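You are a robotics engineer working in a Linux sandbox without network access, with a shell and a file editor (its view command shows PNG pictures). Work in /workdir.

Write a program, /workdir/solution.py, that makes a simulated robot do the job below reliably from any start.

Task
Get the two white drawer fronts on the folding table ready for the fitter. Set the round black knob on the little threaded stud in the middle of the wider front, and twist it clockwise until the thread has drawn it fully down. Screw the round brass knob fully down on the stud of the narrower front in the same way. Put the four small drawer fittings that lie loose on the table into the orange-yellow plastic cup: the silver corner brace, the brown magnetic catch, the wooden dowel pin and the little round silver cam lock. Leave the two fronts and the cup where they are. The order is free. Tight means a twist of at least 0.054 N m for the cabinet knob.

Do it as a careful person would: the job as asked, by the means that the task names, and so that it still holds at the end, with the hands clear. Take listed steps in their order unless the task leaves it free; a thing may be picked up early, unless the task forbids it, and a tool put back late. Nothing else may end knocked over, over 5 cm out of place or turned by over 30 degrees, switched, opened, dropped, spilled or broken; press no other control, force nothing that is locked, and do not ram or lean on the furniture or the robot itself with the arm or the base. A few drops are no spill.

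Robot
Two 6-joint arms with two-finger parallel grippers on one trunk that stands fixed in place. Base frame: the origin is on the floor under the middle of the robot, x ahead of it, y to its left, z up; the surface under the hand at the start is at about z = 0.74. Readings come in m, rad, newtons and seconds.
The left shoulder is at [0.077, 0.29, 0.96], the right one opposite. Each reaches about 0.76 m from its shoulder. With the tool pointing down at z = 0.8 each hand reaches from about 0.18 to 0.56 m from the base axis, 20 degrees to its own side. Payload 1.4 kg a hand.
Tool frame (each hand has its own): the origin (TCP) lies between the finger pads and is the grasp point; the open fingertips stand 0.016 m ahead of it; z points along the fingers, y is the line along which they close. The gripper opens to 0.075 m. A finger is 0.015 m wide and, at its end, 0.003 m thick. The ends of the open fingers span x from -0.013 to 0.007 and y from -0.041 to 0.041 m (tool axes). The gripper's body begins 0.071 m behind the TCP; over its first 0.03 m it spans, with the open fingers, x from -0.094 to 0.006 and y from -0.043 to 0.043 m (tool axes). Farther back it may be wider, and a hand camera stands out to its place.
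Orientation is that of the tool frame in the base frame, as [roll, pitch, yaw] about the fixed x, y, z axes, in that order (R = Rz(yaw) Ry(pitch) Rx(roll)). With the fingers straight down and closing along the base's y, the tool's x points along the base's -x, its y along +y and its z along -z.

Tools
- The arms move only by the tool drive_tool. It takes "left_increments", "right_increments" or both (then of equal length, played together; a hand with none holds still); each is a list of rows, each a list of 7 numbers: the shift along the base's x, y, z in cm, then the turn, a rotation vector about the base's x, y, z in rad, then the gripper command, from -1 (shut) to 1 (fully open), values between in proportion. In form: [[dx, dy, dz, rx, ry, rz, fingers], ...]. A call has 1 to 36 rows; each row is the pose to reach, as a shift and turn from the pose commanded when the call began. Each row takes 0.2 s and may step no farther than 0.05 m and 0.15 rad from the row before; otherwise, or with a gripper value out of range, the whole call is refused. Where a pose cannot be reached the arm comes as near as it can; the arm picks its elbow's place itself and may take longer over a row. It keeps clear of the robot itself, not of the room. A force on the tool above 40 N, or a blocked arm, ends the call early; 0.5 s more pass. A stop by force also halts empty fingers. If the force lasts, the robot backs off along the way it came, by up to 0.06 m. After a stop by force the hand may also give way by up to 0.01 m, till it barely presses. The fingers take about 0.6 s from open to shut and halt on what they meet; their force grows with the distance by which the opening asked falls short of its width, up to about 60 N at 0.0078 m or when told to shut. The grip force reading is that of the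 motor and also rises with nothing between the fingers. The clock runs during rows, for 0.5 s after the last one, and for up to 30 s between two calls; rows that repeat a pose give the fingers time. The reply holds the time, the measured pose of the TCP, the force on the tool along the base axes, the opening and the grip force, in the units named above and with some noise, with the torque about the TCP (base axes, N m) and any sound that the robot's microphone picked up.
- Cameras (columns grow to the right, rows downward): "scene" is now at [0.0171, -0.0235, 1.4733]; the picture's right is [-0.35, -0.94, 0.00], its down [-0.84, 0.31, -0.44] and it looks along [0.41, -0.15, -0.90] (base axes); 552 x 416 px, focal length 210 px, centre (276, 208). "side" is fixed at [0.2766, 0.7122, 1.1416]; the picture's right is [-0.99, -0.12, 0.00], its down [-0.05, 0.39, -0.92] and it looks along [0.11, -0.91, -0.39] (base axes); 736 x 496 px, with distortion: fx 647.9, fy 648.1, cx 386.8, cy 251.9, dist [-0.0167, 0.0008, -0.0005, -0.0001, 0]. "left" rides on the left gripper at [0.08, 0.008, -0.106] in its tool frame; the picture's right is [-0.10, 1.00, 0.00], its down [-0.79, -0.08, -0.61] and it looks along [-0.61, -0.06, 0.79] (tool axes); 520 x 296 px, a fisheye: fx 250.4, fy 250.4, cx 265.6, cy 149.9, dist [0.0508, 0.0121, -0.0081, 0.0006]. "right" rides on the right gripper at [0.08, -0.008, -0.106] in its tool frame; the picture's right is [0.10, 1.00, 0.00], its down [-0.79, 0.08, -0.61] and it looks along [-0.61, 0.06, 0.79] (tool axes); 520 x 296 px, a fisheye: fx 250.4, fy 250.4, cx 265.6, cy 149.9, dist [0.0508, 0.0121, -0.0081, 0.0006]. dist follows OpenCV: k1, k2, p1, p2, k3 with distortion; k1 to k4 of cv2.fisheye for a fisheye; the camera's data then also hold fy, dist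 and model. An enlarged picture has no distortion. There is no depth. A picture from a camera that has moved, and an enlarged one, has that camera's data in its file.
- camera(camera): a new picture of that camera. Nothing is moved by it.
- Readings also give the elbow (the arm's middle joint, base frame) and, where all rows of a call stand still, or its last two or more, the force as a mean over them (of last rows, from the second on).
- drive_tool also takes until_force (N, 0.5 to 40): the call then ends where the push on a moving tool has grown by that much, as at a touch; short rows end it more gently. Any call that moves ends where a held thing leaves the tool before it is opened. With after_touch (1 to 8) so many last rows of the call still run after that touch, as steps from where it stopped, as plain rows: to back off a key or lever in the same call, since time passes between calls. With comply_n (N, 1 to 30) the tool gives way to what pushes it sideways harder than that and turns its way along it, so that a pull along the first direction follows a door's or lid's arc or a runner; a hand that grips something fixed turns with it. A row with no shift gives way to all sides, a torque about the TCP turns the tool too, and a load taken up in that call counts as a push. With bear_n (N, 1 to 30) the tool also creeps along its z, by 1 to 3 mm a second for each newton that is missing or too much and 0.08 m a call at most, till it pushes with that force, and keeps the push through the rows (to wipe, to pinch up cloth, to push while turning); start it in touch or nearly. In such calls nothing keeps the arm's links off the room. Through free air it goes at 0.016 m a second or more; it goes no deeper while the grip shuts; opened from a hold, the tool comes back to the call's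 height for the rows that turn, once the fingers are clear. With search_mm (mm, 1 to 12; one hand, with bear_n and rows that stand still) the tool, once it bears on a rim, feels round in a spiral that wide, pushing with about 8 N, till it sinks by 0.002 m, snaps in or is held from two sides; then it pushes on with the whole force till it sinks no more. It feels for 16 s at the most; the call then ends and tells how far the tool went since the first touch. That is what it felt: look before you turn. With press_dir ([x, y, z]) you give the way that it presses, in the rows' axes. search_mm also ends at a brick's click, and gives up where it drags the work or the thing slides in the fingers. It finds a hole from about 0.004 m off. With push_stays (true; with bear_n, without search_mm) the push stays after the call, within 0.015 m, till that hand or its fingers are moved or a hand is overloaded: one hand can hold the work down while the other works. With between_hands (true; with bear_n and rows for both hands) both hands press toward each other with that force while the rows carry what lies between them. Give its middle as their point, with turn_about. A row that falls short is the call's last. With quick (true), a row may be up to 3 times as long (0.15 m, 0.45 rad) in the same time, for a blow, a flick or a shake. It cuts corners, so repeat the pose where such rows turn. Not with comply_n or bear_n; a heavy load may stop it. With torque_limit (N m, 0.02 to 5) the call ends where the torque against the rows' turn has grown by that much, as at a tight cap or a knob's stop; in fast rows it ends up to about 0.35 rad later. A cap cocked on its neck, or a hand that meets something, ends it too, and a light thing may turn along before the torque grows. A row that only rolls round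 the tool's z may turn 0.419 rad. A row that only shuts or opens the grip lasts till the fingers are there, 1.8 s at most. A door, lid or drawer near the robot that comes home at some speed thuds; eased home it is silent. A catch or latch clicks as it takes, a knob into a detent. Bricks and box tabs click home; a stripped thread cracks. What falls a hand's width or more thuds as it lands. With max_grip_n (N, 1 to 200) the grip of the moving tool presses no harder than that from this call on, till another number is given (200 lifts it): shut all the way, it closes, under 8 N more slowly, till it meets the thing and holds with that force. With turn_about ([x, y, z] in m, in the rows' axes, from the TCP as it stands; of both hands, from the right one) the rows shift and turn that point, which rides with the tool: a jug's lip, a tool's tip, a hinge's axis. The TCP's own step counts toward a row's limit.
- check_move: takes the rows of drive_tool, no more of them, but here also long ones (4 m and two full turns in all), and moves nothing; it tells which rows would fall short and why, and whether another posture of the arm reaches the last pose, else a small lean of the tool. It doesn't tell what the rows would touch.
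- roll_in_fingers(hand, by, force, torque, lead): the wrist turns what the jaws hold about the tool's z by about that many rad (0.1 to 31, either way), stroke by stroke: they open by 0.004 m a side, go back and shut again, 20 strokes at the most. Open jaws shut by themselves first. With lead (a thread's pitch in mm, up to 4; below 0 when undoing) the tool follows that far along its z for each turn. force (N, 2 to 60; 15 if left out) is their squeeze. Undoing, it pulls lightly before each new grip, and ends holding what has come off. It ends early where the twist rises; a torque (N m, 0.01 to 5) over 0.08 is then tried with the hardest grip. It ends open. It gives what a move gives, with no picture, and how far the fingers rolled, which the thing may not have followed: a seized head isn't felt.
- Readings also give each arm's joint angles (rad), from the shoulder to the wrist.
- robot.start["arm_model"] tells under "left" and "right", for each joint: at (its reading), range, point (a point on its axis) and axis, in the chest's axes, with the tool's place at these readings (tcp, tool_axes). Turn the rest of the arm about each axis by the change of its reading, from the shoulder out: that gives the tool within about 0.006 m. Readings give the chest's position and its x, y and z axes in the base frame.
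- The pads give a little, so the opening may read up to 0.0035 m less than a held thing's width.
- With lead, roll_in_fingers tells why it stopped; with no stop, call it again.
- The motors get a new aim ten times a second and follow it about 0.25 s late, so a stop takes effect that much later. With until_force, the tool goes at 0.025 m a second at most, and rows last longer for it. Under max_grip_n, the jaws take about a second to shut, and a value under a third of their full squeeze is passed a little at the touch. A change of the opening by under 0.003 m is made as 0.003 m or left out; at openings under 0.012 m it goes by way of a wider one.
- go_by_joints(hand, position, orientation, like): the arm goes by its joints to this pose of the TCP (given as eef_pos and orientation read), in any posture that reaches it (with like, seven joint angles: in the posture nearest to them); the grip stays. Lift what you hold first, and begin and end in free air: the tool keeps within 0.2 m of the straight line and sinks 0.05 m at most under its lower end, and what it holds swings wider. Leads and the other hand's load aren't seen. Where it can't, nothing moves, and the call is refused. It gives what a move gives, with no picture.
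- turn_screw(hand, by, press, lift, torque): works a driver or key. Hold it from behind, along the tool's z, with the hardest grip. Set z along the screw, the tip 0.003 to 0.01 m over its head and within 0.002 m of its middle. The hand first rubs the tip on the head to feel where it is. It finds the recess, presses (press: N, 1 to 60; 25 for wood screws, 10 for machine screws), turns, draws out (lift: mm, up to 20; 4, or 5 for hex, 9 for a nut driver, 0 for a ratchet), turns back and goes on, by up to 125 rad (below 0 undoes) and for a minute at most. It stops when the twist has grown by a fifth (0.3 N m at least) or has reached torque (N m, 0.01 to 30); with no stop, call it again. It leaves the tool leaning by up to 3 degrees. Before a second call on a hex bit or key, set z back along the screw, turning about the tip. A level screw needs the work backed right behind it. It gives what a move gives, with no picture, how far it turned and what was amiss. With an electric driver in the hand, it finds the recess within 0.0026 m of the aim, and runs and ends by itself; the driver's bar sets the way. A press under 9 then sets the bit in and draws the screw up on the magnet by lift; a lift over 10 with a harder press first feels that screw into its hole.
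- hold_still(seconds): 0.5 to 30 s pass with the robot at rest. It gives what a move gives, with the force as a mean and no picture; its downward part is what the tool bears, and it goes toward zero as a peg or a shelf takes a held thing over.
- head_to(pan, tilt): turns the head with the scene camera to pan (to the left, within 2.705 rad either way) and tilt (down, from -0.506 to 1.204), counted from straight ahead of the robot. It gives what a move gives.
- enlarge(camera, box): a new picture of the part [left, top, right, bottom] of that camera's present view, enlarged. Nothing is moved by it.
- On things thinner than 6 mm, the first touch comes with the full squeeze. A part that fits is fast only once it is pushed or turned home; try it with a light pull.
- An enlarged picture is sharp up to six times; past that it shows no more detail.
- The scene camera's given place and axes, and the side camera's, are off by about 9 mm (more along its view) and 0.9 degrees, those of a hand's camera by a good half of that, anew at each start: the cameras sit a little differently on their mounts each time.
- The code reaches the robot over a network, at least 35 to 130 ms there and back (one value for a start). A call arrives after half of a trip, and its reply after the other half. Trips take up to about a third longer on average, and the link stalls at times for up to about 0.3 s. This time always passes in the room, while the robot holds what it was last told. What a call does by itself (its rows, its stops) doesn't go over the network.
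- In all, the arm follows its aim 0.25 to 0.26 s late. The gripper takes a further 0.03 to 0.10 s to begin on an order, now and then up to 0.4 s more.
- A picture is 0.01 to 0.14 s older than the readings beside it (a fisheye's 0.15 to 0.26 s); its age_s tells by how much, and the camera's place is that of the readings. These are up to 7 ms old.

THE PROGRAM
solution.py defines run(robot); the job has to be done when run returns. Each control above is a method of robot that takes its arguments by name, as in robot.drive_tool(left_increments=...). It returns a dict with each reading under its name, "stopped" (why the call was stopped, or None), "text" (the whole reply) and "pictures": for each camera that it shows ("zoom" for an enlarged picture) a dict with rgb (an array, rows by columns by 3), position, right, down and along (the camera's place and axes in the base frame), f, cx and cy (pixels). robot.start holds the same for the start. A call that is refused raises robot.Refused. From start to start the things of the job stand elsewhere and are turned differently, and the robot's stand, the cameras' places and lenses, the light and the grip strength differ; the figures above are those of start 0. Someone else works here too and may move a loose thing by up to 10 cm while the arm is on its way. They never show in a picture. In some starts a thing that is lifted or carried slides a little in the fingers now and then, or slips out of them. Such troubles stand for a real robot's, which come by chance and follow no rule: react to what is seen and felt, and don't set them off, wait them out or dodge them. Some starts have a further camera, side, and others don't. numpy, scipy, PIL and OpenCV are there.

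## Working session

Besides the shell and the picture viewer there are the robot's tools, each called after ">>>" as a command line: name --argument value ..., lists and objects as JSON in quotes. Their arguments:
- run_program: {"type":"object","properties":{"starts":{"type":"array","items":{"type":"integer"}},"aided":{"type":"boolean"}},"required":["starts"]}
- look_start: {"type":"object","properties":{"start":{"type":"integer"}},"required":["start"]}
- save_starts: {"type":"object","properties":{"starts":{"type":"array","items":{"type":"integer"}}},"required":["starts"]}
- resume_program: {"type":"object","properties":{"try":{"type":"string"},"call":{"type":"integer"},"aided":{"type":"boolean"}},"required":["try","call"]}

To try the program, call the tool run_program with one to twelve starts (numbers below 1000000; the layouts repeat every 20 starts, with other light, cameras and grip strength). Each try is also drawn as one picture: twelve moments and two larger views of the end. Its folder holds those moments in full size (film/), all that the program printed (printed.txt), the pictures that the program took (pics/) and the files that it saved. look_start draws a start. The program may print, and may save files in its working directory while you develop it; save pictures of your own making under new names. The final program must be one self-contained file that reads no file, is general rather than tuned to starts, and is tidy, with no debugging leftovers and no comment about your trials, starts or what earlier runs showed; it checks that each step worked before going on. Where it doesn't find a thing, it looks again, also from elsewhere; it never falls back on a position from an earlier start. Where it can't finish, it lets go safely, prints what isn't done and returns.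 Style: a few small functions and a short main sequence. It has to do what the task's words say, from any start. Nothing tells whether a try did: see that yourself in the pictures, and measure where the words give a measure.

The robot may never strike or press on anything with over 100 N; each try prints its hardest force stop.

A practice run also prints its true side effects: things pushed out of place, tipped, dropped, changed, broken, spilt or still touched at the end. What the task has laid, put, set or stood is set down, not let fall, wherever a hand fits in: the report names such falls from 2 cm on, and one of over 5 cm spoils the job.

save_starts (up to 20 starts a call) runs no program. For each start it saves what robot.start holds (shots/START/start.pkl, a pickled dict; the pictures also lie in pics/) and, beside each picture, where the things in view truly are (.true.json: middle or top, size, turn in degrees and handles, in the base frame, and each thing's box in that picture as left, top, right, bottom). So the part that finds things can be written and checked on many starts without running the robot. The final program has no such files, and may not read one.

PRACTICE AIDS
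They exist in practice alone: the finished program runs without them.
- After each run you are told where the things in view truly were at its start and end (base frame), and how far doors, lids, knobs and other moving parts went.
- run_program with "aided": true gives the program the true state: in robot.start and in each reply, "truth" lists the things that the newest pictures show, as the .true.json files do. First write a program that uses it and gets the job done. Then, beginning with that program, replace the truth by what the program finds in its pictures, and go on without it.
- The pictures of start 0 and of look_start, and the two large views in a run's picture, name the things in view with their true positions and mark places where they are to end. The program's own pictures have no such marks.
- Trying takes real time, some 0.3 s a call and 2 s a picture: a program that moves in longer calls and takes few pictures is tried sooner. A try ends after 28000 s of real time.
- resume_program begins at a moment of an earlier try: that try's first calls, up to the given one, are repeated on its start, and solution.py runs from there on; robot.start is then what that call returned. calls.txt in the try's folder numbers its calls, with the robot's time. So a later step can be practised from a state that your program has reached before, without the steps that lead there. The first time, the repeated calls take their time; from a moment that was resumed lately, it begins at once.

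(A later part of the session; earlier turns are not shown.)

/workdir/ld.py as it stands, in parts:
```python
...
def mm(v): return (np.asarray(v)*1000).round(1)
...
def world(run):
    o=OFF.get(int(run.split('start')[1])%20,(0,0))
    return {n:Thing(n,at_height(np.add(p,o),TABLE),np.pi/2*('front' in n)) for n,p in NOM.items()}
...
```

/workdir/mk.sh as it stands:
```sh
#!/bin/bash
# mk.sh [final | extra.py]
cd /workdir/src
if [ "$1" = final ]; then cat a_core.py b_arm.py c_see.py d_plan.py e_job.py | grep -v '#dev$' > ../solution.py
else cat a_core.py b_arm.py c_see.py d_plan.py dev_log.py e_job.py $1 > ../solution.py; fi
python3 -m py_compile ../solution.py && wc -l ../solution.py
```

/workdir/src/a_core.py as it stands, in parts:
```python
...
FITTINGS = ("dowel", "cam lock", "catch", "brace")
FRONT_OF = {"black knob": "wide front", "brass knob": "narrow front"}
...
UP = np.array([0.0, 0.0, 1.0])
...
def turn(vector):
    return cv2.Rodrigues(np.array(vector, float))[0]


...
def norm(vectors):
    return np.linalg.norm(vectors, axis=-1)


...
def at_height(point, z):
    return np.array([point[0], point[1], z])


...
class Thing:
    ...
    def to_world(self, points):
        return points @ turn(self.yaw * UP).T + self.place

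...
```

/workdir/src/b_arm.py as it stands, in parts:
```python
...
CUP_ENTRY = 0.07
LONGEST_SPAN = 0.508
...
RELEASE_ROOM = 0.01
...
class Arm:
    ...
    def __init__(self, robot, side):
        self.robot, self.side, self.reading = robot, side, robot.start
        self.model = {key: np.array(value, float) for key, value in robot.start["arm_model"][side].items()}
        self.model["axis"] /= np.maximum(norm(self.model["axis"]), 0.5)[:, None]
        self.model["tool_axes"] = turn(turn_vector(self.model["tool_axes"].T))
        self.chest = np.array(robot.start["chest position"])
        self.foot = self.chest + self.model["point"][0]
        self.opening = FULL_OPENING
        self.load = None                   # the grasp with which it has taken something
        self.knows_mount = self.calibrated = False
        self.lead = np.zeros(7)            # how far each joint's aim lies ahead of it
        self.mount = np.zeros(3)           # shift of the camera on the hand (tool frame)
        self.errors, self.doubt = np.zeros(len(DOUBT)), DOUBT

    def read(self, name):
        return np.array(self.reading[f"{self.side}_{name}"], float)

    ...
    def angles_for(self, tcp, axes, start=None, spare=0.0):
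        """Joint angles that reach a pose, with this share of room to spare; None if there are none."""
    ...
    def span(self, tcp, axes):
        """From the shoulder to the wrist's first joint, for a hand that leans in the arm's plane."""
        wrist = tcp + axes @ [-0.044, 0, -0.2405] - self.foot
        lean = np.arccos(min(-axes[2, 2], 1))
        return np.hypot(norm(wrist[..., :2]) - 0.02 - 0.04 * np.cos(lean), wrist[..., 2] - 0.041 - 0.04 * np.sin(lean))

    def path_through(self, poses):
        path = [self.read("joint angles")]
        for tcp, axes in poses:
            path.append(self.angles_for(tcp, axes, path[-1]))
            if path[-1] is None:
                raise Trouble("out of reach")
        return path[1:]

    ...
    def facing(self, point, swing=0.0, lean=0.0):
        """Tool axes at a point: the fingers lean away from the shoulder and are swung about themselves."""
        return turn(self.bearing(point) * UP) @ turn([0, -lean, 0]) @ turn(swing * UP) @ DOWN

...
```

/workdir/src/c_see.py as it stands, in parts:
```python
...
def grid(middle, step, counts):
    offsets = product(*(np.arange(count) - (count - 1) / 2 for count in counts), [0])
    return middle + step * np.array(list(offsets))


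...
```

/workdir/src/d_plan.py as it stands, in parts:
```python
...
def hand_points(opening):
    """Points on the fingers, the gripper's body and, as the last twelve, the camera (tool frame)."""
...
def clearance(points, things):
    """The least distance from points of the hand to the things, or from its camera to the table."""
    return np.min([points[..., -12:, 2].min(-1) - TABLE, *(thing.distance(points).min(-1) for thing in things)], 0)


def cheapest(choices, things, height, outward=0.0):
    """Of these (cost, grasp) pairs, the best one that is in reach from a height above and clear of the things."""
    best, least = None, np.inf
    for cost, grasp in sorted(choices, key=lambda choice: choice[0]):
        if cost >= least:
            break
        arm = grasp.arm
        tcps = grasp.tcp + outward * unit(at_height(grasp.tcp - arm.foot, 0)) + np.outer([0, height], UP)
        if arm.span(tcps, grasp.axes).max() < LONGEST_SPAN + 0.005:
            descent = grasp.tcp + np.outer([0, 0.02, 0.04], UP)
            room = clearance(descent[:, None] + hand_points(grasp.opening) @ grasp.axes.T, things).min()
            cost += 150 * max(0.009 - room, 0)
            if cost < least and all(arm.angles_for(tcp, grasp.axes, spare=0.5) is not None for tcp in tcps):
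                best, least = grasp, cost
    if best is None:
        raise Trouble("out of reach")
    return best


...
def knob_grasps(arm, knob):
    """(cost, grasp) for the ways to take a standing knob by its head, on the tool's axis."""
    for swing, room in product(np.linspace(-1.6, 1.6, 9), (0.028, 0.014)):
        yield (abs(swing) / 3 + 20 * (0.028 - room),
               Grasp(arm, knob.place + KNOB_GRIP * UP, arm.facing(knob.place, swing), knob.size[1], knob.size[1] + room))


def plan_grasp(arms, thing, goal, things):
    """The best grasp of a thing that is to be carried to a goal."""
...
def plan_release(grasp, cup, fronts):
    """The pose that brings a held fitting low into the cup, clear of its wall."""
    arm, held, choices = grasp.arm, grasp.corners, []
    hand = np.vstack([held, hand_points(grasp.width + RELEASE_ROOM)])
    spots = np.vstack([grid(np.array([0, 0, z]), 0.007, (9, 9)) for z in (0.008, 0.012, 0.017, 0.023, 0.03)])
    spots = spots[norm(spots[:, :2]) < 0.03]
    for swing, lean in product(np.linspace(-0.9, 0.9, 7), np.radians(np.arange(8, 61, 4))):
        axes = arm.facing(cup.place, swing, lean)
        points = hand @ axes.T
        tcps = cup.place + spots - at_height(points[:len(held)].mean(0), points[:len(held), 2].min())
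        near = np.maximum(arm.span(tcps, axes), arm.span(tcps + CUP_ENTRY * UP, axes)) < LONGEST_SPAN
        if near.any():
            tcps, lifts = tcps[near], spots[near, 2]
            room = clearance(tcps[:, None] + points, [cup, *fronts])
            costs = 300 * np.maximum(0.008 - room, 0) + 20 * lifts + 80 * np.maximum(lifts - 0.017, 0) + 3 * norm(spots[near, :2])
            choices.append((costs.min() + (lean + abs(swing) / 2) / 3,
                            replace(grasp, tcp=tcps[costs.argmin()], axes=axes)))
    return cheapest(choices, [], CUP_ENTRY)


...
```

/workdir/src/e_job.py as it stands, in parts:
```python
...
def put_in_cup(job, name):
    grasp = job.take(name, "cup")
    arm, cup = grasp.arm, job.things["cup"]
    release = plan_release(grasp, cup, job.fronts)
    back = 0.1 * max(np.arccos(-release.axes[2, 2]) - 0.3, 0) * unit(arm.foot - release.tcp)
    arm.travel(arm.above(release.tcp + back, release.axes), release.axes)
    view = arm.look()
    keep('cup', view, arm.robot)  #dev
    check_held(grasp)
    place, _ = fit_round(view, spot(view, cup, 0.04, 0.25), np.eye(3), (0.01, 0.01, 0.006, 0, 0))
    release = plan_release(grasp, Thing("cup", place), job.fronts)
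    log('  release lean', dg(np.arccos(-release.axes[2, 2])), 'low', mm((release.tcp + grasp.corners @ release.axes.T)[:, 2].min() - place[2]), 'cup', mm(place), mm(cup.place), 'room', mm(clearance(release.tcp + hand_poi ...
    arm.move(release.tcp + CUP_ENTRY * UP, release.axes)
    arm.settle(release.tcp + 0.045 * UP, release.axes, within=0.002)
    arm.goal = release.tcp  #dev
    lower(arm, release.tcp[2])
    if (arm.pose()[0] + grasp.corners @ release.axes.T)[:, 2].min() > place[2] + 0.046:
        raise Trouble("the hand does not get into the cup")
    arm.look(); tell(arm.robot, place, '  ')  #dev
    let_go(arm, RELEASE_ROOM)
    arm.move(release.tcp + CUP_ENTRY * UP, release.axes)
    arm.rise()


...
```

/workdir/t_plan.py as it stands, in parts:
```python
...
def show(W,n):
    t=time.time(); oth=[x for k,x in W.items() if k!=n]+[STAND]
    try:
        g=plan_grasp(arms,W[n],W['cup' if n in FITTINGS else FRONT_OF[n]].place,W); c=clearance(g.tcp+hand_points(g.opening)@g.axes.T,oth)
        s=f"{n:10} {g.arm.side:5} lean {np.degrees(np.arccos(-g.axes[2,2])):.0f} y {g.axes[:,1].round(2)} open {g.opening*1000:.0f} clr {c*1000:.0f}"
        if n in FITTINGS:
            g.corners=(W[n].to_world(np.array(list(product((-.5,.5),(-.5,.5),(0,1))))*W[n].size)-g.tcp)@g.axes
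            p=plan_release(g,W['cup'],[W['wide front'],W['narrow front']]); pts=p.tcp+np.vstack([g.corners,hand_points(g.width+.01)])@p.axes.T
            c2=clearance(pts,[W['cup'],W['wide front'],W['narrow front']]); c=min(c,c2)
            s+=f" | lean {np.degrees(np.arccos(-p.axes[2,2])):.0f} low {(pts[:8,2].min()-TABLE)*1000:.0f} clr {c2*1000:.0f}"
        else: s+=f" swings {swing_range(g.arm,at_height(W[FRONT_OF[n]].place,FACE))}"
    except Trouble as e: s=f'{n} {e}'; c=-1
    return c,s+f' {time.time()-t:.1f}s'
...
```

```bash
cd /workdir; cat > t_a.py <<'E'
from t_plan import *
W=world('start11')
for n in ('catch','brace'):
    g=plan_grasp(arms,W[n],W['cup'].place,W)
    g.corners=(W[n].to_world(np.array(list(product((-.5,.5),(-.5,.5),(0,1))))*W[n].size)-g.tcp)@g.axes
    arm, held = g.arm, g.corners; cup=W['cup']; fronts=[W['wide front'],W['narrow front']]
    hand = np.vstack([held, hand_points(g.width + RELEASE_ROOM)])
    for z in (0.008,0.012,0.017,0.023,0.03):
      spots = grid(np.array([0, 0, z]), 0.007, (9, 9)); spots = spots[norm(spots[:, :2]) < 0.03]; res=[]
      for swing, lean in product(np.linspace(-0.9, 0.9, 7), np.radians(np.arange(8, 61, 4))):
        axes = arm.facing(cup.place, swing, lean)
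        points = hand @ axes.T
        tcps = cup.place + spots - at_height(points[:len(held)].mean(0), points[:len(held), 2].min())
        near = np.maximum(arm.span(tcps, axes), arm.span(tcps + CUP_ENTRY * UP, axes)) < LONGEST_SPAN
        if near.any():
            tcps=tcps[near]; room = clearance(tcps[:, None] + points, [cup, *fronts]); k=room.argmax()
            ok=all(arm.angles_for(t,axes,spare=.5) is not None for t in (tcps[k],tcps[k]+CUP_ENTRY*UP))
            res.append((round(room[k]*1000,1),round(swing,1),round(np.degrees(lean)),ok,mm(spots[near][k][:2]).tolist()))
      print(n,z,sorted(res)[::-1][:4])
E
time python3 t_a.py
```

```text
catch 0.008 [(np.float64(2.2), np.float64(-0.6), 44, False, [0.0, 21.0]), (np.float64(1.8), np.float64(-0.9), 40, False, [-7.0, 14.0]), (np.float64(1.6), np.float64(0.9), 40, False, [14.0, -14.0]), (np.float64(1.5), np.float64(-0.0), 48, False, [7.0, 0.0])]
catch 0.012 [(np.float64(2.0), np.float64(-0.3), 48, False, [14.0, 7.0]), (np.float64(1.8), np.float64(0.9), 40, False, [7.0, -14.0]), (np.float64(1.8), np.float64(0.3), 44, False, [0.0, 7.0]), (np.float64(1.7), np.float64(-0.0), 48, False, [14.0, 7.0])]
catch 0.017 [(np.float64(3.9), np.float64(-0.0), 48, False, [14.0, 7.0]), (np.float64(2.4), np.float64(-0.6), 48, False, [0.0, 21.0]), (np.float64(2.3), np.float64(0.6), 44, False, [14.0, -7.0]), (np.float64(2.3), np.float64(-0.3), 44, False, [7.0, 0.0])]
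catch 0.023 [(np.float64(5.9), np.float64(-0.0), 52, False, [14.0, 7.0]), (np.float64(5.6), np.float64(-0.0), 48, False, [14.0, 7.0]), (np.float64(5.1), np.float64(-0.0), 44, False, [7.0, 0.0]), (np.float64(4.3), np.float64(-0.3), 48, False, [0.0, 21.0])]
catch 0.03 [(np.float64(10.6), np.float64(-0.0), 48, False, [7.0, 7.0]), (np.float64(8.7), np.float64(-0.0), 44, False, [0.0, 0.0]), (np.float64(8.5), np.float64(-0.0), 52, False, [7.0, 7.0]), (np.float64(8.4), np.float64(0.3), 48, False, [14.0, 0.0])]
brace 0.008 [(np.float64(1.6), np.float64(0.6), 44, False, [14.0, 7.0]), (np.float64(1.5), np.float64(-0.6), 44, False, [14.0, 7.0]), (np.float64(1.2), np.float64(-0.0), 48, False, [21.0, 21.0]), (np.float64(1.1), np.float64(-0.9), 56, True, [14.0, 0.0])]
brace 0.012 [(np.float64(2.2), np.float64(-0.3), 48, False, [28.0, 7.0]), (np.float64(1.8), np.float64(0.3), 48, False, [21.0, 21.0]), (np.float64(1.8), np.float64(-0.0), 48, False, [28.0, 7.0]), (np.float64(1.7), np.float64(-0.6), 48, False, [7.0, 14.0])]
brace 0.017 [(np.float64(3.9), np.float64(-0.3), 48, False, [21.0, 21.0]), (np.float64(3.7), np.float64(0.3), 48, False, [28.0, 7.0]), (np.float64(2.8), np.float64(-0.0), 44, False, [14.0, 7.0]), (np.float64(2.4), np.float64(-0.0), 48, False, [21.0, 14.0])]
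brace 0.023 [(np.float64(5.4), np.float64(-0.0), 44, False, [14.0, 7.0]), (np.float64(4.3), np.float64(-0.0), 48, False, [21.0, 21.0]), (np.float64(3.9), np.float64(-0.3), 44, False, [7.0, 14.0]), (np.float64(3.5), np.float64(-0.0), 52, False, [21.0, 21.0])]
brace 0.03 [(np.float64(8.9), np.float64(-0.0), 48, False, [14.0, 7.0]), (np.float64(8.8), np.float64(-0.0), 44, False, [14.0, 7.0]), (np.float64(7.5), np.float64(-0.3), 44, False, [7.0, 14.0]), (np.float64(6.9), np.float64(0.3), 44, False, [14.0, 7.0])]
real	0m6.511s
user	0m5.891s
sys	0m0.808s
```

```bash
cd /workdir; cat > t_a.py <<'E'
from t_plan import *
W=world('start11')
n='catch'
g=plan_grasp(arms,W[n],W['cup'].place,W)
g.corners=(W[n].to_world(np.array(list(product((-.5,.5),(-.5,.5),(0,1))))*W[n].size)-g.tcp)@g.axes
arm, held = g.arm, g.corners; cup=W['cup']; fronts=[W['wide front'],W['narrow front']]
hand = np.vstack([held, hand_points(g.width + RELEASE_ROOM)])
for lean,sp in ((44,(0,0,.03)),(48,(.007,.007,.03)),(52,(.007,.007,.03)),(48,(.014,.007,.017)),(52,(0,0,.017)),(56,(0,0,.017))):
    axes = arm.facing(cup.place, 0, np.radians(lean)); points = hand @ axes.T
    t = cup.place + sp - at_height(points[:len(held)].mean(0), points[:len(held), 2].min())
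    for tt in (t,t+CUP_ENTRY*UP):
        print(lean,sp,tt,round(float(arm.span(tt,axes)),4),arm.angles_for(tt,axes,spare=0),arm.angles_for(tt,axes,spare=0.5))
E
time python3 t_a.py
```

```text
44 (0, 0, 0.03) [0.653 0.036 0.787] 0.4976 None None
44 (0, 0, 0.03) [0.653 0.036 0.857] 0.5029 None None
48 (0.007, 0.007, 0.03) [0.66  0.043 0.788] 0.4947 None None
48 (0.007, 0.007, 0.03) [0.66  0.043 0.858] 0.4985 None None
52 (0.007, 0.007, 0.03) [0.659 0.043 0.789] 0.4835 [0.52  1.373 0.    0.599 0.262 1.574 0.003] [0.52  1.373 0.    0.599 0.262 1.574 0.003]
52 (0.007, 0.007, 0.03) [0.659 0.043 0.859] 0.4857 [0.52  1.326 0.    0.415 0.492 1.574 0.003] None
48 (0.014, 0.007, 0.017) [0.667 0.043 0.775] 0.5012 None None
48 (0.014, 0.007, 0.017) [0.667 0.043 0.845] 0.5031 None None
52 (0, 0, 0.017) [0.652 0.036 0.776] 0.4747 [ 0.516  1.316  0.     0.769  0.149  1.571 -0.   ] [ 0.516  1.316  0.     0.769  0.149  1.571 -0.   ]
52 (0, 0, 0.017) [0.652 0.036 0.846] 0.475 [ 0.516  1.212  0.     0.695  0.327  1.571 -0.   ] [ 0.516  1.212  0.     0.695  0.327  1.571 -0.   ]
56 (0, 0, 0.017) [0.652 0.035 0.777] 0.4652 [ 0.516  1.259  0.     0.933 -0.027  1.571 -0.   ] [ 0.516  1.259  0.     0.933 -0.027  1.571 -0.   ]
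56 (0, 0, 0.017) [0.652 0.035 0.847] 0.4636 [ 0.516  1.133  0.     0.895  0.136  1.571 -0.   ] [ 0.516  1.133  0.     0.895  0.136  1.571 -0.   ]
real	0m0.695s
user	0m0.831s
sys	0m0.052s
```

```bash
cd /workdir; cat > t_a.py <<'E'
from t_plan import *
arm=arms[1]
for k in ('point','axis','at','tcp','tool_axes'): print(k,arm.model[k])
def pivots(angles):
    axes, origin, P = np.eye(3), arm.chest, []
    for hinge, pivot, change in zip(arm.model["axis"], arm.model["point"], angles - arm.model["at"]):
        P.append(axes @ pivot + origin); axes = axes @ turn(hinge * change); origin = P[-1] - axes @ pivot
    return np.array(P)
for sw in (0,0.6,-0.9):
 for lean in (0,20,40,52):
  for z in (0.76,0.85):
    # largest reach
    for d in np.arange(0.75,0.3,-0.002):
        t=at_height(arm.foot+[d,0,0],z); axes=arm.facing(t,sw,np.radians(lean)); q=arm.angles_for(t,axes,spare=0.5)
        if q is not None:
            P=pivots(q); print(sw,lean,z,round(d,3),round(float(arm.span(t,axes)),4),q,'true',round(norm((P[4]-P[1])[[0,2]]),4),'p5',(P[4]-t)@axes,'p6',(P[5]-t)@axes); break
E
time python3 t_a.py
```

```text
point [[ 0.06  -0.3   -0.041]
 [ 0.078 -0.291  0.   ]
 [ 0.078 -0.291  0.   ]
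 [ 0.11  -0.275  0.262]
 [ 0.335 -0.162  0.273]
 [ 0.371 -0.143  0.199]
 [ 0.336 -0.161  0.164]]
axis [[ 0.     0.     1.   ]
 [-0.449  0.893  0.   ]
 [ 0.     0.     0.   ]
 [-0.449  0.893  0.   ]
 [-0.449  0.893  0.   ]
 [-0.893 -0.449 -0.01 ]
 [ 0.011  0.001 -1.   ]]
at [0.466 0.137 0.    1.628 1.366 1.575 0.463]
tcp [ 0.294 -0.161  0.032]
tool_axes [[-1.    -0.003  0.011]
 [-0.003  1.     0.001]
 [-0.011  0.001 -1.   ]]
0 0 0.76 0.486 0.4717 [ 0.     1.361  0.     0.509  1.272  1.571 -0.   ] true 0.5116 p5 [-0.044  0.    -0.24 ] p6 [-0.084 -0.    -0.166]
0 0 0.85 0.47 0.4723 [ 0.     1.171  0.     0.531  1.44   1.571 -0.   ] true 0.5108 p5 [-0.044  0.    -0.24 ] p6 [-0.083 -0.    -0.166]
0 20 0.76 0.57 0.4723 [ 0.     1.349  0.     0.531  0.913  1.571 -0.   ] true 0.5108 p5 [-0.044  0.    -0.24 ] p6 [-0.084 -0.    -0.166]
0 20 0.85 0.554 0.4703 [ 0.     1.161  0.     0.549  1.083  1.571 -0.   ] true 0.5101 p5 [-0.044  0.    -0.24 ] p6 [-0.083 -0.    -0.166]
0 40 0.76 0.652 0.4807 [ 0.     1.412  0.     0.515  0.516  1.571 -0.   ] true 0.5114 p5 [-0.044  0.    -0.24 ] p6 [-0.084 -0.    -0.166]
0 40 0.85 0.642 0.4767 [ 0.     1.238  0.     0.51   0.696  1.571 -0.   ] true 0.5116 p5 [-0.044  0.    -0.24 ] p6 [-0.084 -0.    -0.166]
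0 52 0.76 0.694 0.4894 [ 0.     1.479  0.     0.498  0.257  1.571 -0.   ] true 0.512 p5 [-0.044  0.    -0.24 ] p6 [-0.084 -0.    -0.166]
0 52 0.85 0.688 0.4827 [ 0.     1.287  0.     0.529  0.418  1.571 -0.   ] true 0.5109 p5 [-0.044  0.    -0.24 ] p6 [-0.084 -0.    -0.166]
0.6 0 0.76 0.492 0.4706 [ 0.047  1.345  0.     0.541  1.255  1.571 -0.553] true 0.5098 p5 [-0.044  0.    -0.24 ] p6 [-0.078 -0.021 -0.166]
0.6 0 0.85 0.478 0.4732 [ 0.048  1.184  0.     0.506  1.452  1.571 -0.552] true 0.5111 p5 [-0.044  0.    -0.24 ] p6 [-0.078 -0.021 -0.166]
0.6 20 0.76 0.578 0.4735 [ 0.045  1.37   0.     0.498  0.925  1.586 -0.558] true 0.5114 p5 [-0.043 -0.001 -0.24 ] p6 [-0.078 -0.021 -0.166]
0.6 20 0.85 0.562 0.471 [ 0.046  1.176  0.     0.53   1.087  1.586 -0.557] true 0.5103 p5 [-0.043 -0.001 -0.24 ] p6 [-0.078 -0.021 -0.166]
0.6 40 0.76 0.658 0.4815 [ 0.043  1.43   0.     0.498  0.516  1.598 -0.567] true 0.5115 p5 [-0.043 -0.002 -0.24 ] p6 [-0.077 -0.021 -0.166]
0.6 40 0.85 0.648 0.4766 [ 0.044  1.242  0.     0.52   0.681  1.599 -0.567] true 0.5107 p5 [-0.043 -0.002 -0.24 ] p6 [-0.077 -0.021 -0.166]
0.6 52 0.76 0.698 0.4899 [ 0.042  1.492  0.     0.496  0.247  1.604 -0.574] true 0.5116 p5 [-0.043 -0.002 -0.24 ] p6 [-0.077 -0.022 -0.166]
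0.6 52 0.85 0.694 0.4841 [ 0.043  1.313  0.     0.501  0.42   1.604 -0.574] true 0.5114 p5 [-0.043 -0.002 -0.24 ] p6 [-0.077 -0.022 -0.166]
-0.9 0 0.76 0.502 0.4722 [-0.065  1.365  0.     0.5    1.276  1.571  0.835] true 0.5108 p5 [-0.044 -0.    -0.24 ] p6 [-0.071  0.029 -0.166]
-0.9 0 0.85 0.486 0.4728 [-0.067  1.178  0.     0.518  1.446  1.571  0.833] true 0.5102 p5 [-0.044 -0.    -0.24 ] p6 [-0.071  0.029 -0.166]
-0.9 20 0.76 0.586 0.4735 [-0.062  1.373  0.     0.504  0.916  1.549  0.842] true 0.5108 p5 [-0.043  0.001 -0.24 ] p6 [-0.07   0.029 -0.166]
-0.9 20 0.85 0.57 0.4704 [-0.064  1.173  0.     0.547  1.073  1.549  0.84 ] true 0.5092 p5 [-0.043  0.001 -0.24 ] p6 [-0.07   0.029 -0.166]
-0.9 40 0.76 0.664 0.4814 [-0.06   1.435  0.     0.512  0.497  1.532  0.854] true 0.5106 p5 [-0.042  0.002 -0.24 ] p6 [-0.07   0.03  -0.166]
-0.9 40 0.85 0.656 0.4774 [-0.06   1.262  0.     0.504  0.678  1.532  0.854] true 0.5108 p5 [-0.042  0.002 -0.24 ] p6 [-0.07   0.03  -0.166]
-0.9 52 0.76 0.702 0.4898 [-0.059  1.495  0.     0.517  0.223  1.525  0.864] true 0.5104 p5 [-0.041  0.002 -0.24 ] p6 [-0.07   0.03  -0.166]
-0.9 52 0.85 0.7 0.4846 [-0.059  1.327  0.     0.501  0.407  1.524  0.864] true 0.511 p5 [-0.041  0.002 -0.24 ] p6 [-0.07   0.03  -0.166]
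real	0m11.053s
user	0m11.183s
sys	0m0.064s
```

```bash
cd /workdir; python3 - <<'E'
import re
p='src/b_arm.py'; s=open(p).read()
old=s[s.index('        """From the shoulder to the wrist\'s first joint'):s.index('    def path_through')]
new='''        """From the shoulder to the wrist's first joint."""
        wrist = tcp + axes @ [-0.044, 0, -0.2405] - self.foot
        return np.hypot(norm(wrist[..., :2]) - 0.02, wrist[..., 2] - 0.041)

'''
s=s.replace(old,new); open(p,'w').write(s)
p='src/d_plan.py'; s=open(p).read()
s=s.replace("cost += 150 * max(0.009 - room, 0)","cost += 150 * max(0.009 - room, 0) + 600 * max(0.003 - room, 0)")
s=s.replace("product(np.linspace(-1.6, 1.6, 9), (0.028, 0.014))","product(np.linspace(-1.8, 1.8, 13), (0.028, 0.014))")
open(p,'w').write(s)
E
cat > t_a.py <<'E'
from t_plan import *
for st in (0,11,1,15,13,4,16):
    W=world(f'start{st}'); print(st)
    for n in (*FITTINGS,*FRONT_OF): print(show(W,n)[1])
E
time python3 t_a.py
```

```text
0
dowel      left  lean 10 y [0. 1. 0.] open 36 clr 27 | lean 28 low 8 clr 10 2.4s
cam lock   left  lean 5 y [0.25 0.97 0.  ] open 41 clr 36 | lean 32 low 8 clr 11 2.5s
catch      right lean 10 y [0. 1. 0.] open 42 clr 24 | lean 28 low 8 clr 8 2.5s
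brace      right lean 5 y [0. 1. 0.] open 42 clr 24 | lean 24 low 12 clr 9 2.6s
black knob right lean 0 y [-0.69  0.72  0.  ] open 60 clr 20 swings [ 1.8 -1.8] 0.0s
brass knob left  lean 0 y [0.72 0.69 0.  ] open 60 clr 27 swings [ 1.8 -1.8] 0.0s
11
dowel      left  lean 30 y [0. 1. 0.] open 36 clr 33 | lean 48 low 17 clr 7 1.4s
cam lock   left  lean 25 y [0.12 0.99 0.  ] open 41 clr 40 | lean 48 low 17 clr 6 1.4s
catch      right lean 40 y [0. 1. 0.] open 42 clr 11 | lean 52 low 17 clr 2 0.9s
brace      right lean 30 y [0. 1. 0.] open 42 clr 16 | lean 48 low 8 clr 1 1.0s
black knob right lean 0 y [-0.63  0.78  0.  ] open 60 clr 21 swings [1.8 0.8] 0.1s
brass knob left  lean 0 y [0.48 0.88 0.  ] open 60 clr 36 swings [ 1.8 -1.8] 0.0s
1
dowel      left  lean 20 y [0. 1. 0.] open 36 clr 30 | lean 32 low 12 clr 8 2.1s
cam lock   left  lean 15 y [0.13 0.99 0.  ] open 41 clr 39 | lean 36 low 8 clr 9 1.7s
catch      right lean 30 y [0. 1. 0.] open 42 clr 26 | lean 44 low 23 clr 9 1.3s
brace      right lean 20 y [0. 1. 0.] open 42 clr 19 | lean 44 low 12 clr 4 1.4s
black knob right lean 0 y [-0.69  0.72  0.  ] open 60 clr 20 swings [ 1.8 -1.8] 0.0s
brass knob left  lean 0 y [0.55 0.84 0.  ] open 60 clr 35 swings [ 1.8 -1.8] 0.0s
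15
dowel      left  lean 25 y [0. 1. 0.] open 36 clr 31 | lean 40 low 17 clr 10 1.5s
cam lock   left  lean 20 y [0.22 0.97 0.  ] open 41 clr 39 | lean 40 low 17 clr 10 1.5s
catch      right lean 25 y [0. 1. 0.] open 42 clr 27 | lean 36 low 17 clr 8 1.8s
brace      right lean 15 y [0. 1. 0.] open 42 clr 21 | lean 40 low 17 clr 6 1.9s
black knob right lean 0 y [-0.61  0.79  0.  ] open 60 clr 21 swings [ 1.8 -1.8] 0.0s
brass knob left  lean 0 y [0.65 0.76 0.  ] open 60 clr 33 swings [ 1.8 -1.8] 0.0s
13
dowel      left  lean 30 y [0. 1. 0.] open 36 clr 33 | lean 48 low 17 clr 6 1.2s
cam lock   left  lean 20 y [0.31 0.95 0.  ] open 41 clr 38 | lean 48 low 23 clr 8 1.2s
catch      right lean 20 y [0. 1. 0.] open 42 clr 26 | lean 32 low 12 clr 9 2.0s
brace      right lean 15 y [0. 1. 0.] open 42 clr 21 | lean 32 low 17 clr 7 2.1s
black knob right lean 0 y [-0.5   0.87  0.  ] open 60 clr 23 swings [ 1.8 -1.8] 0.0s
brass knob left  lean 0 y [0.72 0.69 0.  ] open 60 clr 32 swings [ 1.8 -1.8] 0.0s
4
dowel      right lean 35 y [0. 1. 0.] open 36 clr 23 | lean 28 low 8 clr 9 2.2s
cam lock   right lean 40 y [-0.59  0.81  0.  ] open 41 clr 11 | lean 28 low 8 clr 9 2.2s
catch      right lean 20 y [0. 1. 0.] open 42 clr 26 | lean 28 low 8 clr 9 1.8s
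brace      right lean 15 y [0. 1. 0.] open 42 clr 21 | lean 28 low 17 clr 8 2.0s
black knob right lean 0 y [-0.36  0.93  0.  ] open 60 clr 26 swings [ 1.8 -1.8] 0.0s
brass knob left  lean 0 y [0.78 0.63 0.  ] open 60 clr 32 swings [ 1.8 -1.8] 0.0s
16
dowel      left  lean 10 y [0. 1. 0.] open 36 clr 27 | lean 36 low 8 clr 9 1.6s
cam lock   left  lean 5 y [0.46 0.89 0.  ] open 41 clr 34 | lean 36 low 8 clr 9 1.7s
catch      right lean 0 y [0. 1. 0.] open 42 clr 22 | lean 8 low 8 clr 9 2.7s
brace      right lean 0 y [0. 1. 0.] open 42 clr 25 | lean 8 low 8 clr 12 2.8s
black knob right lean 0 y [-0.99  0.11  0.  ] open 46 clr 13 swings [ 1.8 -1.8] 0.1s
brass knob left  lean 0 y [0.99 0.16 0.  ] open 46 clr 13 swings [ 1.8 -1.8] 0.1s
real	0m52.640s
user	0m39.364s
sys	0m13.450s
```

```bash
cd /workdir; cat > t_a.py <<'E'
from t_plan import *
for st in (11,1):
 W=world(f'start{st}')
 for n in ('catch','brace'):
    g=plan_grasp(arms,W[n],W['cup'].place,W)
    g.corners=(W[n].to_world(np.array(list(product((-.5,.5),(-.5,.5),(0,1))))*W[n].size)-g.tcp)@g.axes
    arm, held = g.arm, g.corners; cup=W['cup']; fronts=[W['wide front'],W['narrow front']]
    hand = np.vstack([held, hand_points(g.width + RELEASE_ROOM)])
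    for z in (0.008,0.012,0.017,0.023,0.03,0.036):
      spots = grid(np.array([0, 0, z]), 0.004, (17, 17)); spots = spots[norm(spots[:, :2]) < 0.03]; res=[]
      for swing, lean in product(np.linspace(-0.9, 0.9, 7), np.radians(np.arange(40, 61, 2))):
        axes = arm.facing(cup.place, swing, lean)
        points = hand @ axes.T
        tcps = cup.place + spots - at_height(points[:len(held)].mean(0), points[:len(held), 2].min())
        near = np.maximum(arm.span(tcps, axes), arm.span(tcps + CUP_ENTRY * UP, axes)) < LONGEST_SPAN
        if near.any():
            tcps=tcps[near]; room = clearance(tcps[:, None] + points, [cup, *fronts]); k=room.argmax()
            ok=all(arm.angles_for(t,axes,spare=.5) is not None for t in (tcps[k],tcps[k]+CUP_ENTRY*UP))
            res.append((float(round(room[k]*1000,1)),float(round(swing,1)),round(np.degrees(lean)),ok,mm(spots[near][k][:2]).tolist()))
      print(st,n,z,sorted(res)[::-1][:3])
E
time python3 t_a.py; grep -h "release lean" runs/011_start5[12]/dev.txt; grep -h -i "fell\|fall\|drop" runs/011_start5[12]/*.txt | head
```

```text
11 catch 0.008 [(1.3, -0.9, 50, True, [-4.0, 8.0]), (1.2, -0.9, 54, True, [0.0, 16.0]), (1.0, 0.9, 46, True, [-8.0, 0.0])]
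11 catch 0.012 [(1.4, 0.6, 50, True, [8.0, -12.0]), (1.2, 0.9, 52, True, [16.0, 0.0]), (1.2, -0.6, 50, True, [-8.0, 8.0])]
11 catch 0.017 [(2.0, -0.3, 50, True, [-4.0, -4.0]), (1.8, 0.9, 52, True, [16.0, -4.0]), (1.8, -0.3, 52, True, [0.0, 8.0])]
11 catch 0.023 [(2.9, 0.3, 54, True, [12.0, -4.0]), (2.6, 0.6, 52, True, [20.0, -16.0]), (2.6, 0.3, 52, True, [12.0, -12.0])]
11 catch 0.03 [(7.7, -0.0, 54, True, [8.0, 4.0]), (5.9, 0.3, 54, True, [20.0, -12.0]), (5.6, -0.0, 56, True, [4.0, 4.0])]
11 catch 0.036 [(12.7, -0.0, 54, True, [8.0, 4.0]), (11.6, -0.0, 56, True, [8.0, 4.0]), (10.4, -0.3, 54, True, [0.0, 20.0])]
11 brace 0.008 [(1.5, -0.9, 52, True, [8.0, 16.0]), (1.1, -0.9, 58, True, [8.0, 4.0]), (1.0, -0.9, 60, True, [16.0, 16.0])]
11 brace 0.012 [(1.3, 0.6, 50, True, [12.0, 0.0]), (1.2, 0.9, 54, True, [12.0, 4.0]), (1.1, 0.6, 48, True, [4.0, 0.0])]
11 brace 0.017 [(1.8, 0.6, 52, True, [16.0, 0.0]), (1.7, 0.6, 50, True, [4.0, 0.0]), (1.7, 0.3, 48, True, [-4.0, 8.0])]
11 brace 0.023 [(2.6, -0.3, 52, True, [8.0, 16.0]), (2.5, 0.6, 54, True, [20.0, 4.0]), (2.4, -0.6, 52, True, [12.0, 8.0])]
11 brace 0.03 [(5.0, -0.0, 54, True, [16.0, 12.0]), (4.2, -0.0, 52, True, [12.0, 4.0]), (4.0, -0.3, 52, True, [4.0, 20.0])]
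11 brace 0.036 [(9.2, -0.0, 54, True, [16.0, 8.0]), (8.1, -0.0, 56, True, [16.0, 8.0]), (7.7, -0.0, 52, True, [8.0, 4.0])]
1 catch 0.008 [(3.3, -0.0, 48, True, [20.0, 12.0]), (3.2, -0.0, 44, True, [12.0, 8.0]), (2.5, -0.0, 46, True, [20.0, 12.0])]
1 catch 0.012 [(4.8, -0.0, 44, True, [12.0, 8.0]), (3.6, -0.0, 46, True, [12.0, 8.0]), (3.1, -0.0, 42, True, [8.0, 4.0])]
1 catch 0.017 [(6.9, -0.0, 44, True, [12.0, 4.0]), (6.6, -0.0, 46, True, [12.0, 8.0]), (5.8, -0.3, 44, True, [4.0, 16.0])]
1 catch 0.023 [(9.8, -0.0, 44, True, [8.0, 8.0]), (9.3, -0.0, 42, True, [4.0, 4.0]), (9.0, -0.0, 50, True, [12.0, 8.0])]
1 catch 0.03 [(14.7, -0.0, 44, True, [8.0, 4.0]), (14.1, -0.0, 46, True, [8.0, 4.0]), (13.9, -0.0, 42, True, [4.0, 4.0])]
1 catch 0.036 [(17.8, -0.0, 44, True, [4.0, 4.0]), (17.1, -0.0, 48, True, [8.0, 4.0]), (16.9, -0.0, 46, True, [4.0, 4.0])]
1 brace 0.008 [(3.3, 0.3, 44, True, [28.0, 8.0]), (3.0, -0.0, 46, True, [24.0, 16.0]), (2.6, -0.3, 44, True, [20.0, 20.0])]
1 brace 0.012 [(4.4, 0.3, 44, True, [28.0, 8.0]), (4.3, -0.0, 44, True, [24.0, 12.0]), (4.2, -0.0, 46, True, [24.0, 16.0])]
1 brace 0.017 [(5.7, -0.0, 46, True, [24.0, 16.0]), (5.4, -0.0, 48, True, [24.0, 16.0]), (4.7, -0.3, 46, True, [24.0, 16.0])]
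1 brace 0.023 [(7.3, -0.0, 42, True, [12.0, 8.0]), (6.5, -0.0, 40, True, [8.0, 4.0]), (6.1, -0.3, 42, True, [8.0, 16.0])]
1 brace 0.03 [(11.0, -0.0, 44, True, [12.0, 8.0]), (10.7, -0.0, 42, True, [12.0, 8.0]), (10.5, -0.0, 46, True, [12.0, 8.0])]
1 brace 0.036 [(14.2, -0.0, 42, True, [8.0, 8.0]), (13.8, -0.0, 44, True, [12.0, 4.0]), (13.3, 0.3, 42, True, [12.0, 4.0])]
  release lean 40.0 low 19.0 cup [670.   36.9 743.6] [667.9  40.9 740. ] room 8.9
  release lean 44.0 low 19.0 cup [669.3  37.4 744.2] [667.9  40.9 740. ] room 9.9
  release lean 52.0 low 19.0 cup [665.7  51.2 745. ] [663.2  51.  740. ] room 2.2
  release lean 56.0 low 30.0 cup [657.9  58.4 743.6] [663.2  51.  740. ] room 9.5
  release lean 48.0 low 19.0 cup [651.8  47.  745.2] [650.7  50.7 740. ] room 7.3
  release lean 48.0 low 19.0 cup [652.4  47.5 745.3] [650.7  50.7 740. ] room 4.8
  release lean 52.0 low 30.0 cup [650.3  53.2 744.4] [650.7  50.7 740. ] room 10.0
  release lean 48.0 low 30.0 cup [650.1  55.5 744.2] [650.7  50.7 740. ] room 9.2
real	0m30.840s
user	0m24.861s
sys	0m6.160s
```

```bash
cd /workdir; python3 - <<'E'
p='src/d_plan.py'; s=open(p).read()
old=s[s.index("            costs = 300 * np.maximum(0.008 - room, 0)"):s.index("            choices.append((costs.min()")]
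new='''            costs = 2 * crowding(room) + 20 * lifts + 80 * np.maximum(lifts - 0.017, 0) + 3 * norm(spots[near, :2])
'''
s=s.replace(old,new)
s=s.replace("            cost += 150 * max(0.009 - room, 0) + 600 * max(0.003 - room, 0)\n","            cost += crowding(room)\n")
s=s.replace('''def cheapest(''','''def crowding(room):
    """The cost of having little room."""
    return 150 * np.maximum(0.0085 - room, 0) + 600 * np.maximum(0.004 - room, 0)


def cheapest(''')
s=s.replace("(0.008, 0.012, 0.017, 0.023, 0.03)","(0.008, 0.012, 0.017, 0.023, 0.03, 0.035)")
open(p,'w').write(s)
E
cat > t_a.py <<'E'
from t_plan import *
for st in (0,11,1,13,16):
    W=world(f'start{st}'); print(st)
    for n in (*FITTINGS,): print(show(W,n)[1])
E
time python3 t_a.py
```

```text
0
dowel      left  lean 10 y [0. 1. 0.] open 36 clr 27 | lean 28 low 8 clr 10 2.7s
cam lock   left  lean 5 y [0.25 0.97 0.  ] open 41 clr 36 | lean 32 low 8 clr 11 2.8s
catch      right lean 10 y [0. 1. 0.] open 42 clr 24 | lean 28 low 8 clr 9 3.0s
brace      right lean 5 y [0. 1. 0.] open 42 clr 24 | lean 24 low 12 clr 9 3.3s
11
dowel      left  lean 30 y [0. 1. 0.] open 36 clr 33 | lean 44 low 23 clr 9 2.0s
cam lock   left  lean 25 y [0.12 0.99 0.  ] open 41 clr 40 | lean 48 low 23 clr 9 1.9s
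catch      right lean 40 y [0. 1. 0.] open 42 clr 11 | lean 52 low 35 clr 9 1.2s
brace      right lean 30 y [0. 1. 0.] open 42 clr 16 | lean 56 low 35 clr 7 1.4s
1
dowel      left  lean 20 y [0. 1. 0.] open 36 clr 30 | lean 36 low 12 clr 9 2.6s
cam lock   left  lean 15 y [0.13 0.99 0.  ] open 41 clr 39 | lean 36 low 8 clr 9 2.9s
catch      right lean 30 y [0. 1. 0.] open 42 clr 26 | lean 44 low 23 clr 9 2.0s
brace      right lean 20 y [0. 1. 0.] open 42 clr 19 | lean 44 low 30 clr 10 2.3s
13
dowel      left  lean 30 y [0. 1. 0.] open 36 clr 33 | lean 48 low 23 clr 10 1.8s
cam lock   left  lean 20 y [0.31 0.95 0.  ] open 41 clr 38 | lean 48 low 23 clr 8 1.7s
catch      right lean 20 y [0. 1. 0.] open 42 clr 26 | lean 32 low 12 clr 9 2.7s
brace      right lean 15 y [0. 1. 0.] open 42 clr 21 | lean 32 low 17 clr 7 3.7s
16
dowel      left  lean 10 y [0. 1. 0.] open 36 clr 27 | lean 36 low 8 clr 9 3.0s
cam lock   left  lean 5 y [0.46 0.89 0.  ] open 41 clr 34 | lean 36 low 8 clr 9 2.8s
catch      right lean 0 y [0. 1. 0.] open 42 clr 22 | lean 8 low 8 clr 9 5.3s
brace      right lean 0 y [0. 1. 0.] open 42 clr 25 | lean 8 low 8 clr 12 5.0s
real	0m54.442s
user	0m37.711s
sys	0m14.426s
```

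```bash
cd /workdir; sed -i 's/0.023, 0.03, 0.035)/0.023, 0.031)/; s/150 \* np.maximum(0.0085 - room, 0)/150 * np.maximum(0.008 - room, 0)/' src/d_plan.py; time python3 t_a.py; (python3 t_plan.py > /tmp/plan.txt 2>&1 &) ; ./mk.sh
```

```text
0
dowel      left  lean 10 y [0. 1. 0.] open 36 clr 27 | lean 28 low 8 clr 10 2.6s
cam lock   left  lean 5 y [0.25 0.97 0.  ] open 41 clr 36 | lean 32 low 8 clr 11 2.7s
catch      right lean 10 y [0. 1. 0.] open 42 clr 24 | lean 28 low 8 clr 8 2.6s
brace      right lean 5 y [0. 1. 0.] open 42 clr 24 | lean 24 low 12 clr 9 3.0s
11
dowel      left  lean 30 y [0. 1. 0.] open 36 clr 33 | lean 48 low 17 clr 7 1.8s
cam lock   left  lean 25 y [0.12 0.99 0.  ] open 41 clr 40 | lean 48 low 17 clr 6 1.5s
catch      right lean 40 y [0. 1. 0.] open 42 clr 11 | lean 56 low 31 clr 7 0.9s
brace      right lean 30 y [0. 1. 0.] open 42 clr 16 | lean 56 low 31 clr 3 1.0s
1
dowel      left  lean 20 y [0. 1. 0.] open 36 clr 30 | lean 32 low 12 clr 8 2.1s
cam lock   left  lean 15 y [0.13 0.99 0.  ] open 41 clr 39 | lean 36 low 8 clr 9 2.1s
catch      right lean 30 y [0. 1. 0.] open 42 clr 26 | lean 44 low 23 clr 9 1.6s
brace      right lean 20 y [0. 1. 0.] open 42 clr 19 | lean 44 low 23 clr 6 1.7s
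13
dowel      left  lean 30 y [0. 1. 0.] open 36 clr 33 | lean 48 low 17 clr 6 1.7s
cam lock   left  lean 20 y [0.31 0.95 0.  ] open 41 clr 38 | lean 48 low 23 clr 8 1.6s
catch      right lean 20 y [0. 1. 0.] open 42 clr 26 | lean 32 low 12 clr 9 2.6s
brace      right lean 15 y [0. 1. 0.] open 42 clr 21 | lean 32 low 17 clr 7 2.7s
16
dowel      left  lean 10 y [0. 1. 0.] open 36 clr 27 | lean 36 low 8 clr 9 2.4s
cam lock   left  lean 5 y [0.46 0.89 0.  ] open 41 clr 34 | lean 36 low 8 clr 9 2.5s
catch      right lean 0 y [0. 1. 0.] open 42 clr 22 | lean 8 low 8 clr 9 4.2s
brace      right lean 0 y [0. 1. 0.] open 42 clr 25 | lean 8 low 8 clr 12 4.2s
1234 ../solution.py
real	0m46.307s
user	0m32.769s
sys	0m12.243s
```

```bash
cd /workdir; sed -i 's/0.023, 0.031)/0.023, 0.029, 0.034)/' src/d_plan.py; sed -i 's/> place\[2\] + 0.046/> place[2] + 0.049/' src/e_job.py; ./mk.sh; sleep 420; cat /tmp/plan.txt
```

```text
1234 ../solution.py
0
dowel      left  lean 10 y [0. 1. 0.] open 36 clr 27 | lean 28 low 8 clr 10 2.9s
cam lock   left  lean 5 y [0.25 0.97 0.  ] open 41 clr 36 | lean 32 low 8 clr 11 2.8s
catch      right lean 10 y [0. 1. 0.] open 42 clr 24 | lean 28 low 8 clr 8 2.8s
brace      right lean 5 y [0. 1. 0.] open 42 clr 24 | lean 24 low 12 clr 9 3.2s
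black knob right lean 0 y [-0.69  0.72  0.  ] open 60 clr 20 swings [ 1.8 -1.8] 0.0s
brass knob left  lean 0 y [0.72 0.69 0.  ] open 60 clr 27 swings [ 1.8 -1.8] 0.0s
11
dowel      left  lean 30 y [0. 1. 0.] open 36 clr 33 | lean 48 low 17 clr 7 1.7s
cam lock   left  lean 25 y [0.12 0.99 0.  ] open 41 clr 40 | lean 48 low 17 clr 6 1.8s
catch      right lean 40 y [0. 1. 0.] open 42 clr 11 | lean 56 low 31 clr 7 0.9s
brace      right lean 30 y [0. 1. 0.] open 42 clr 16 | lean 56 low 31 clr 3 1.0s
black knob right lean 0 y [-0.63  0.78  0.  ] open 60 clr 21 swings [1.8 0.8] 0.1s
brass knob left  lean 0 y [0.48 0.88 0.  ] open 60 clr 36 swings [ 1.8 -1.8] 0.0s
16
dowel      left  lean 10 y [0. 1. 0.] open 36 clr 27 | lean 36 low 8 clr 9 2.5s
cam lock   left  lean 5 y [0.46 0.89 0.  ] open 41 clr 34 | lean 36 low 8 clr 9 2.4s
catch      right lean 0 y [0. 1. 0.] open 42 clr 22 | lean 8 low 8 clr 9 4.0s
brace      right lean 0 y [0. 1. 0.] open 42 clr 25 | lean 8 low 8 clr 12 4.2s
black knob right lean 0 y [-0.99  0.11  0.  ] open 46 clr 13 swings [ 1.8 -1.8] 0.1s
brass knob right lean 0 y [-0.98  0.22  0.  ] open 60 clr 6 swings [ 1.8 -1.8] 0.1s
14 brass knob [347.2 -92.1] brass knob the stud is out of reach 0.2s
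12 cup [742.2  44.1] brace      right lean 30 y [0. 1. 0.] open 42 clr 16 | lean 60 low 17 clr 0 0.1s
4 dowel [659.3 -24. ] dowel      right lean 50 y [0. 1. 0.] open 36 clr 0 | lean 28 low 8 clr 13 2.9s
4 dowel [645.3 -38.7] dowel      right lean 45 y [0. 1. 0.] open 36 clr 0 | lean 28 low 8 clr 12 2.7s
15 cup [677.5  45. ] brace      right lean 15 y [0. 1. 0.] open 42 clr 21 | lean 60 low 31 clr 3 0.7s
16 brass knob [206.6 -98.1] brass knob right lean 0 y [-0.81  0.59  0.  ] open 60 clr 0 swings [ 1.8 -1.8] 0.1s
7 brass knob [208.1  -7. ] brass knob left  lean 0 y [0.99 0.15 0.  ] open 46 clr 1 swings [ 1.8 -1.8] 0.1s
19 black knob [ 248.8 -264.2] black knob right lean 0 y [-0.71  0.71  0.  ] open 46 clr 2 swings [ 1.8 -1.8] 0.1s
13 cup [703.  -28.2] cam lock   left  lean 20 y [0.31 0.95 0.  ] open 41 clr 38 | lean 60 low 23 clr 2 0.4s
18 black knob [210.1 -40.4] black knob right lean 0 y [-0.97  0.22  0.  ] open 46 clr 3 swings [ 1.8 -1.8] 0.1s
12 cup [714.2 -25.8] cam lock   left  lean 25 y [0.12 0.99 0.  ] open 41 clr 40 | lean 60 low 17 clr 1 0.3s
15 cup [672.   22.2] brace      right lean 15 y [0. 1. 0.] open 42 clr 21 | lean 60 low 31 clr 3 1.0s
11 brace [ 722.9 -100.2] brace      right lean 51 y [0.   0.98 0.2 ] open 42 clr 0 | lean 52 low 31 clr 7 1.1s
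12 catch [698.9 -59.8] catch      right lean 51 y [0.   0.98 0.2 ] open 42 clr 0 | lean 52 low 31 clr 8 0.9s
17 cup [686.4 -27.9] cam lock   left  lean 20 y [0.31 0.95 0.  ] open 41 clr 38 | lean 60 low 31 clr 3 0.6s
12 catch [690.8 -78.7] catch      right lean 50 y [0. 1. 0.] open 42 clr 0 | lean 52 low 31 clr 4 1.0s
1 cup [663.8  37.4] brace      right lean 20 y [0. 1. 0.] open 42 clr 19 | lean 52 low 23 clr 3 1.0s
4 brass knob [ 326.6 -105.3] brass knob the stud is out of reach 0.1s
2 150
```

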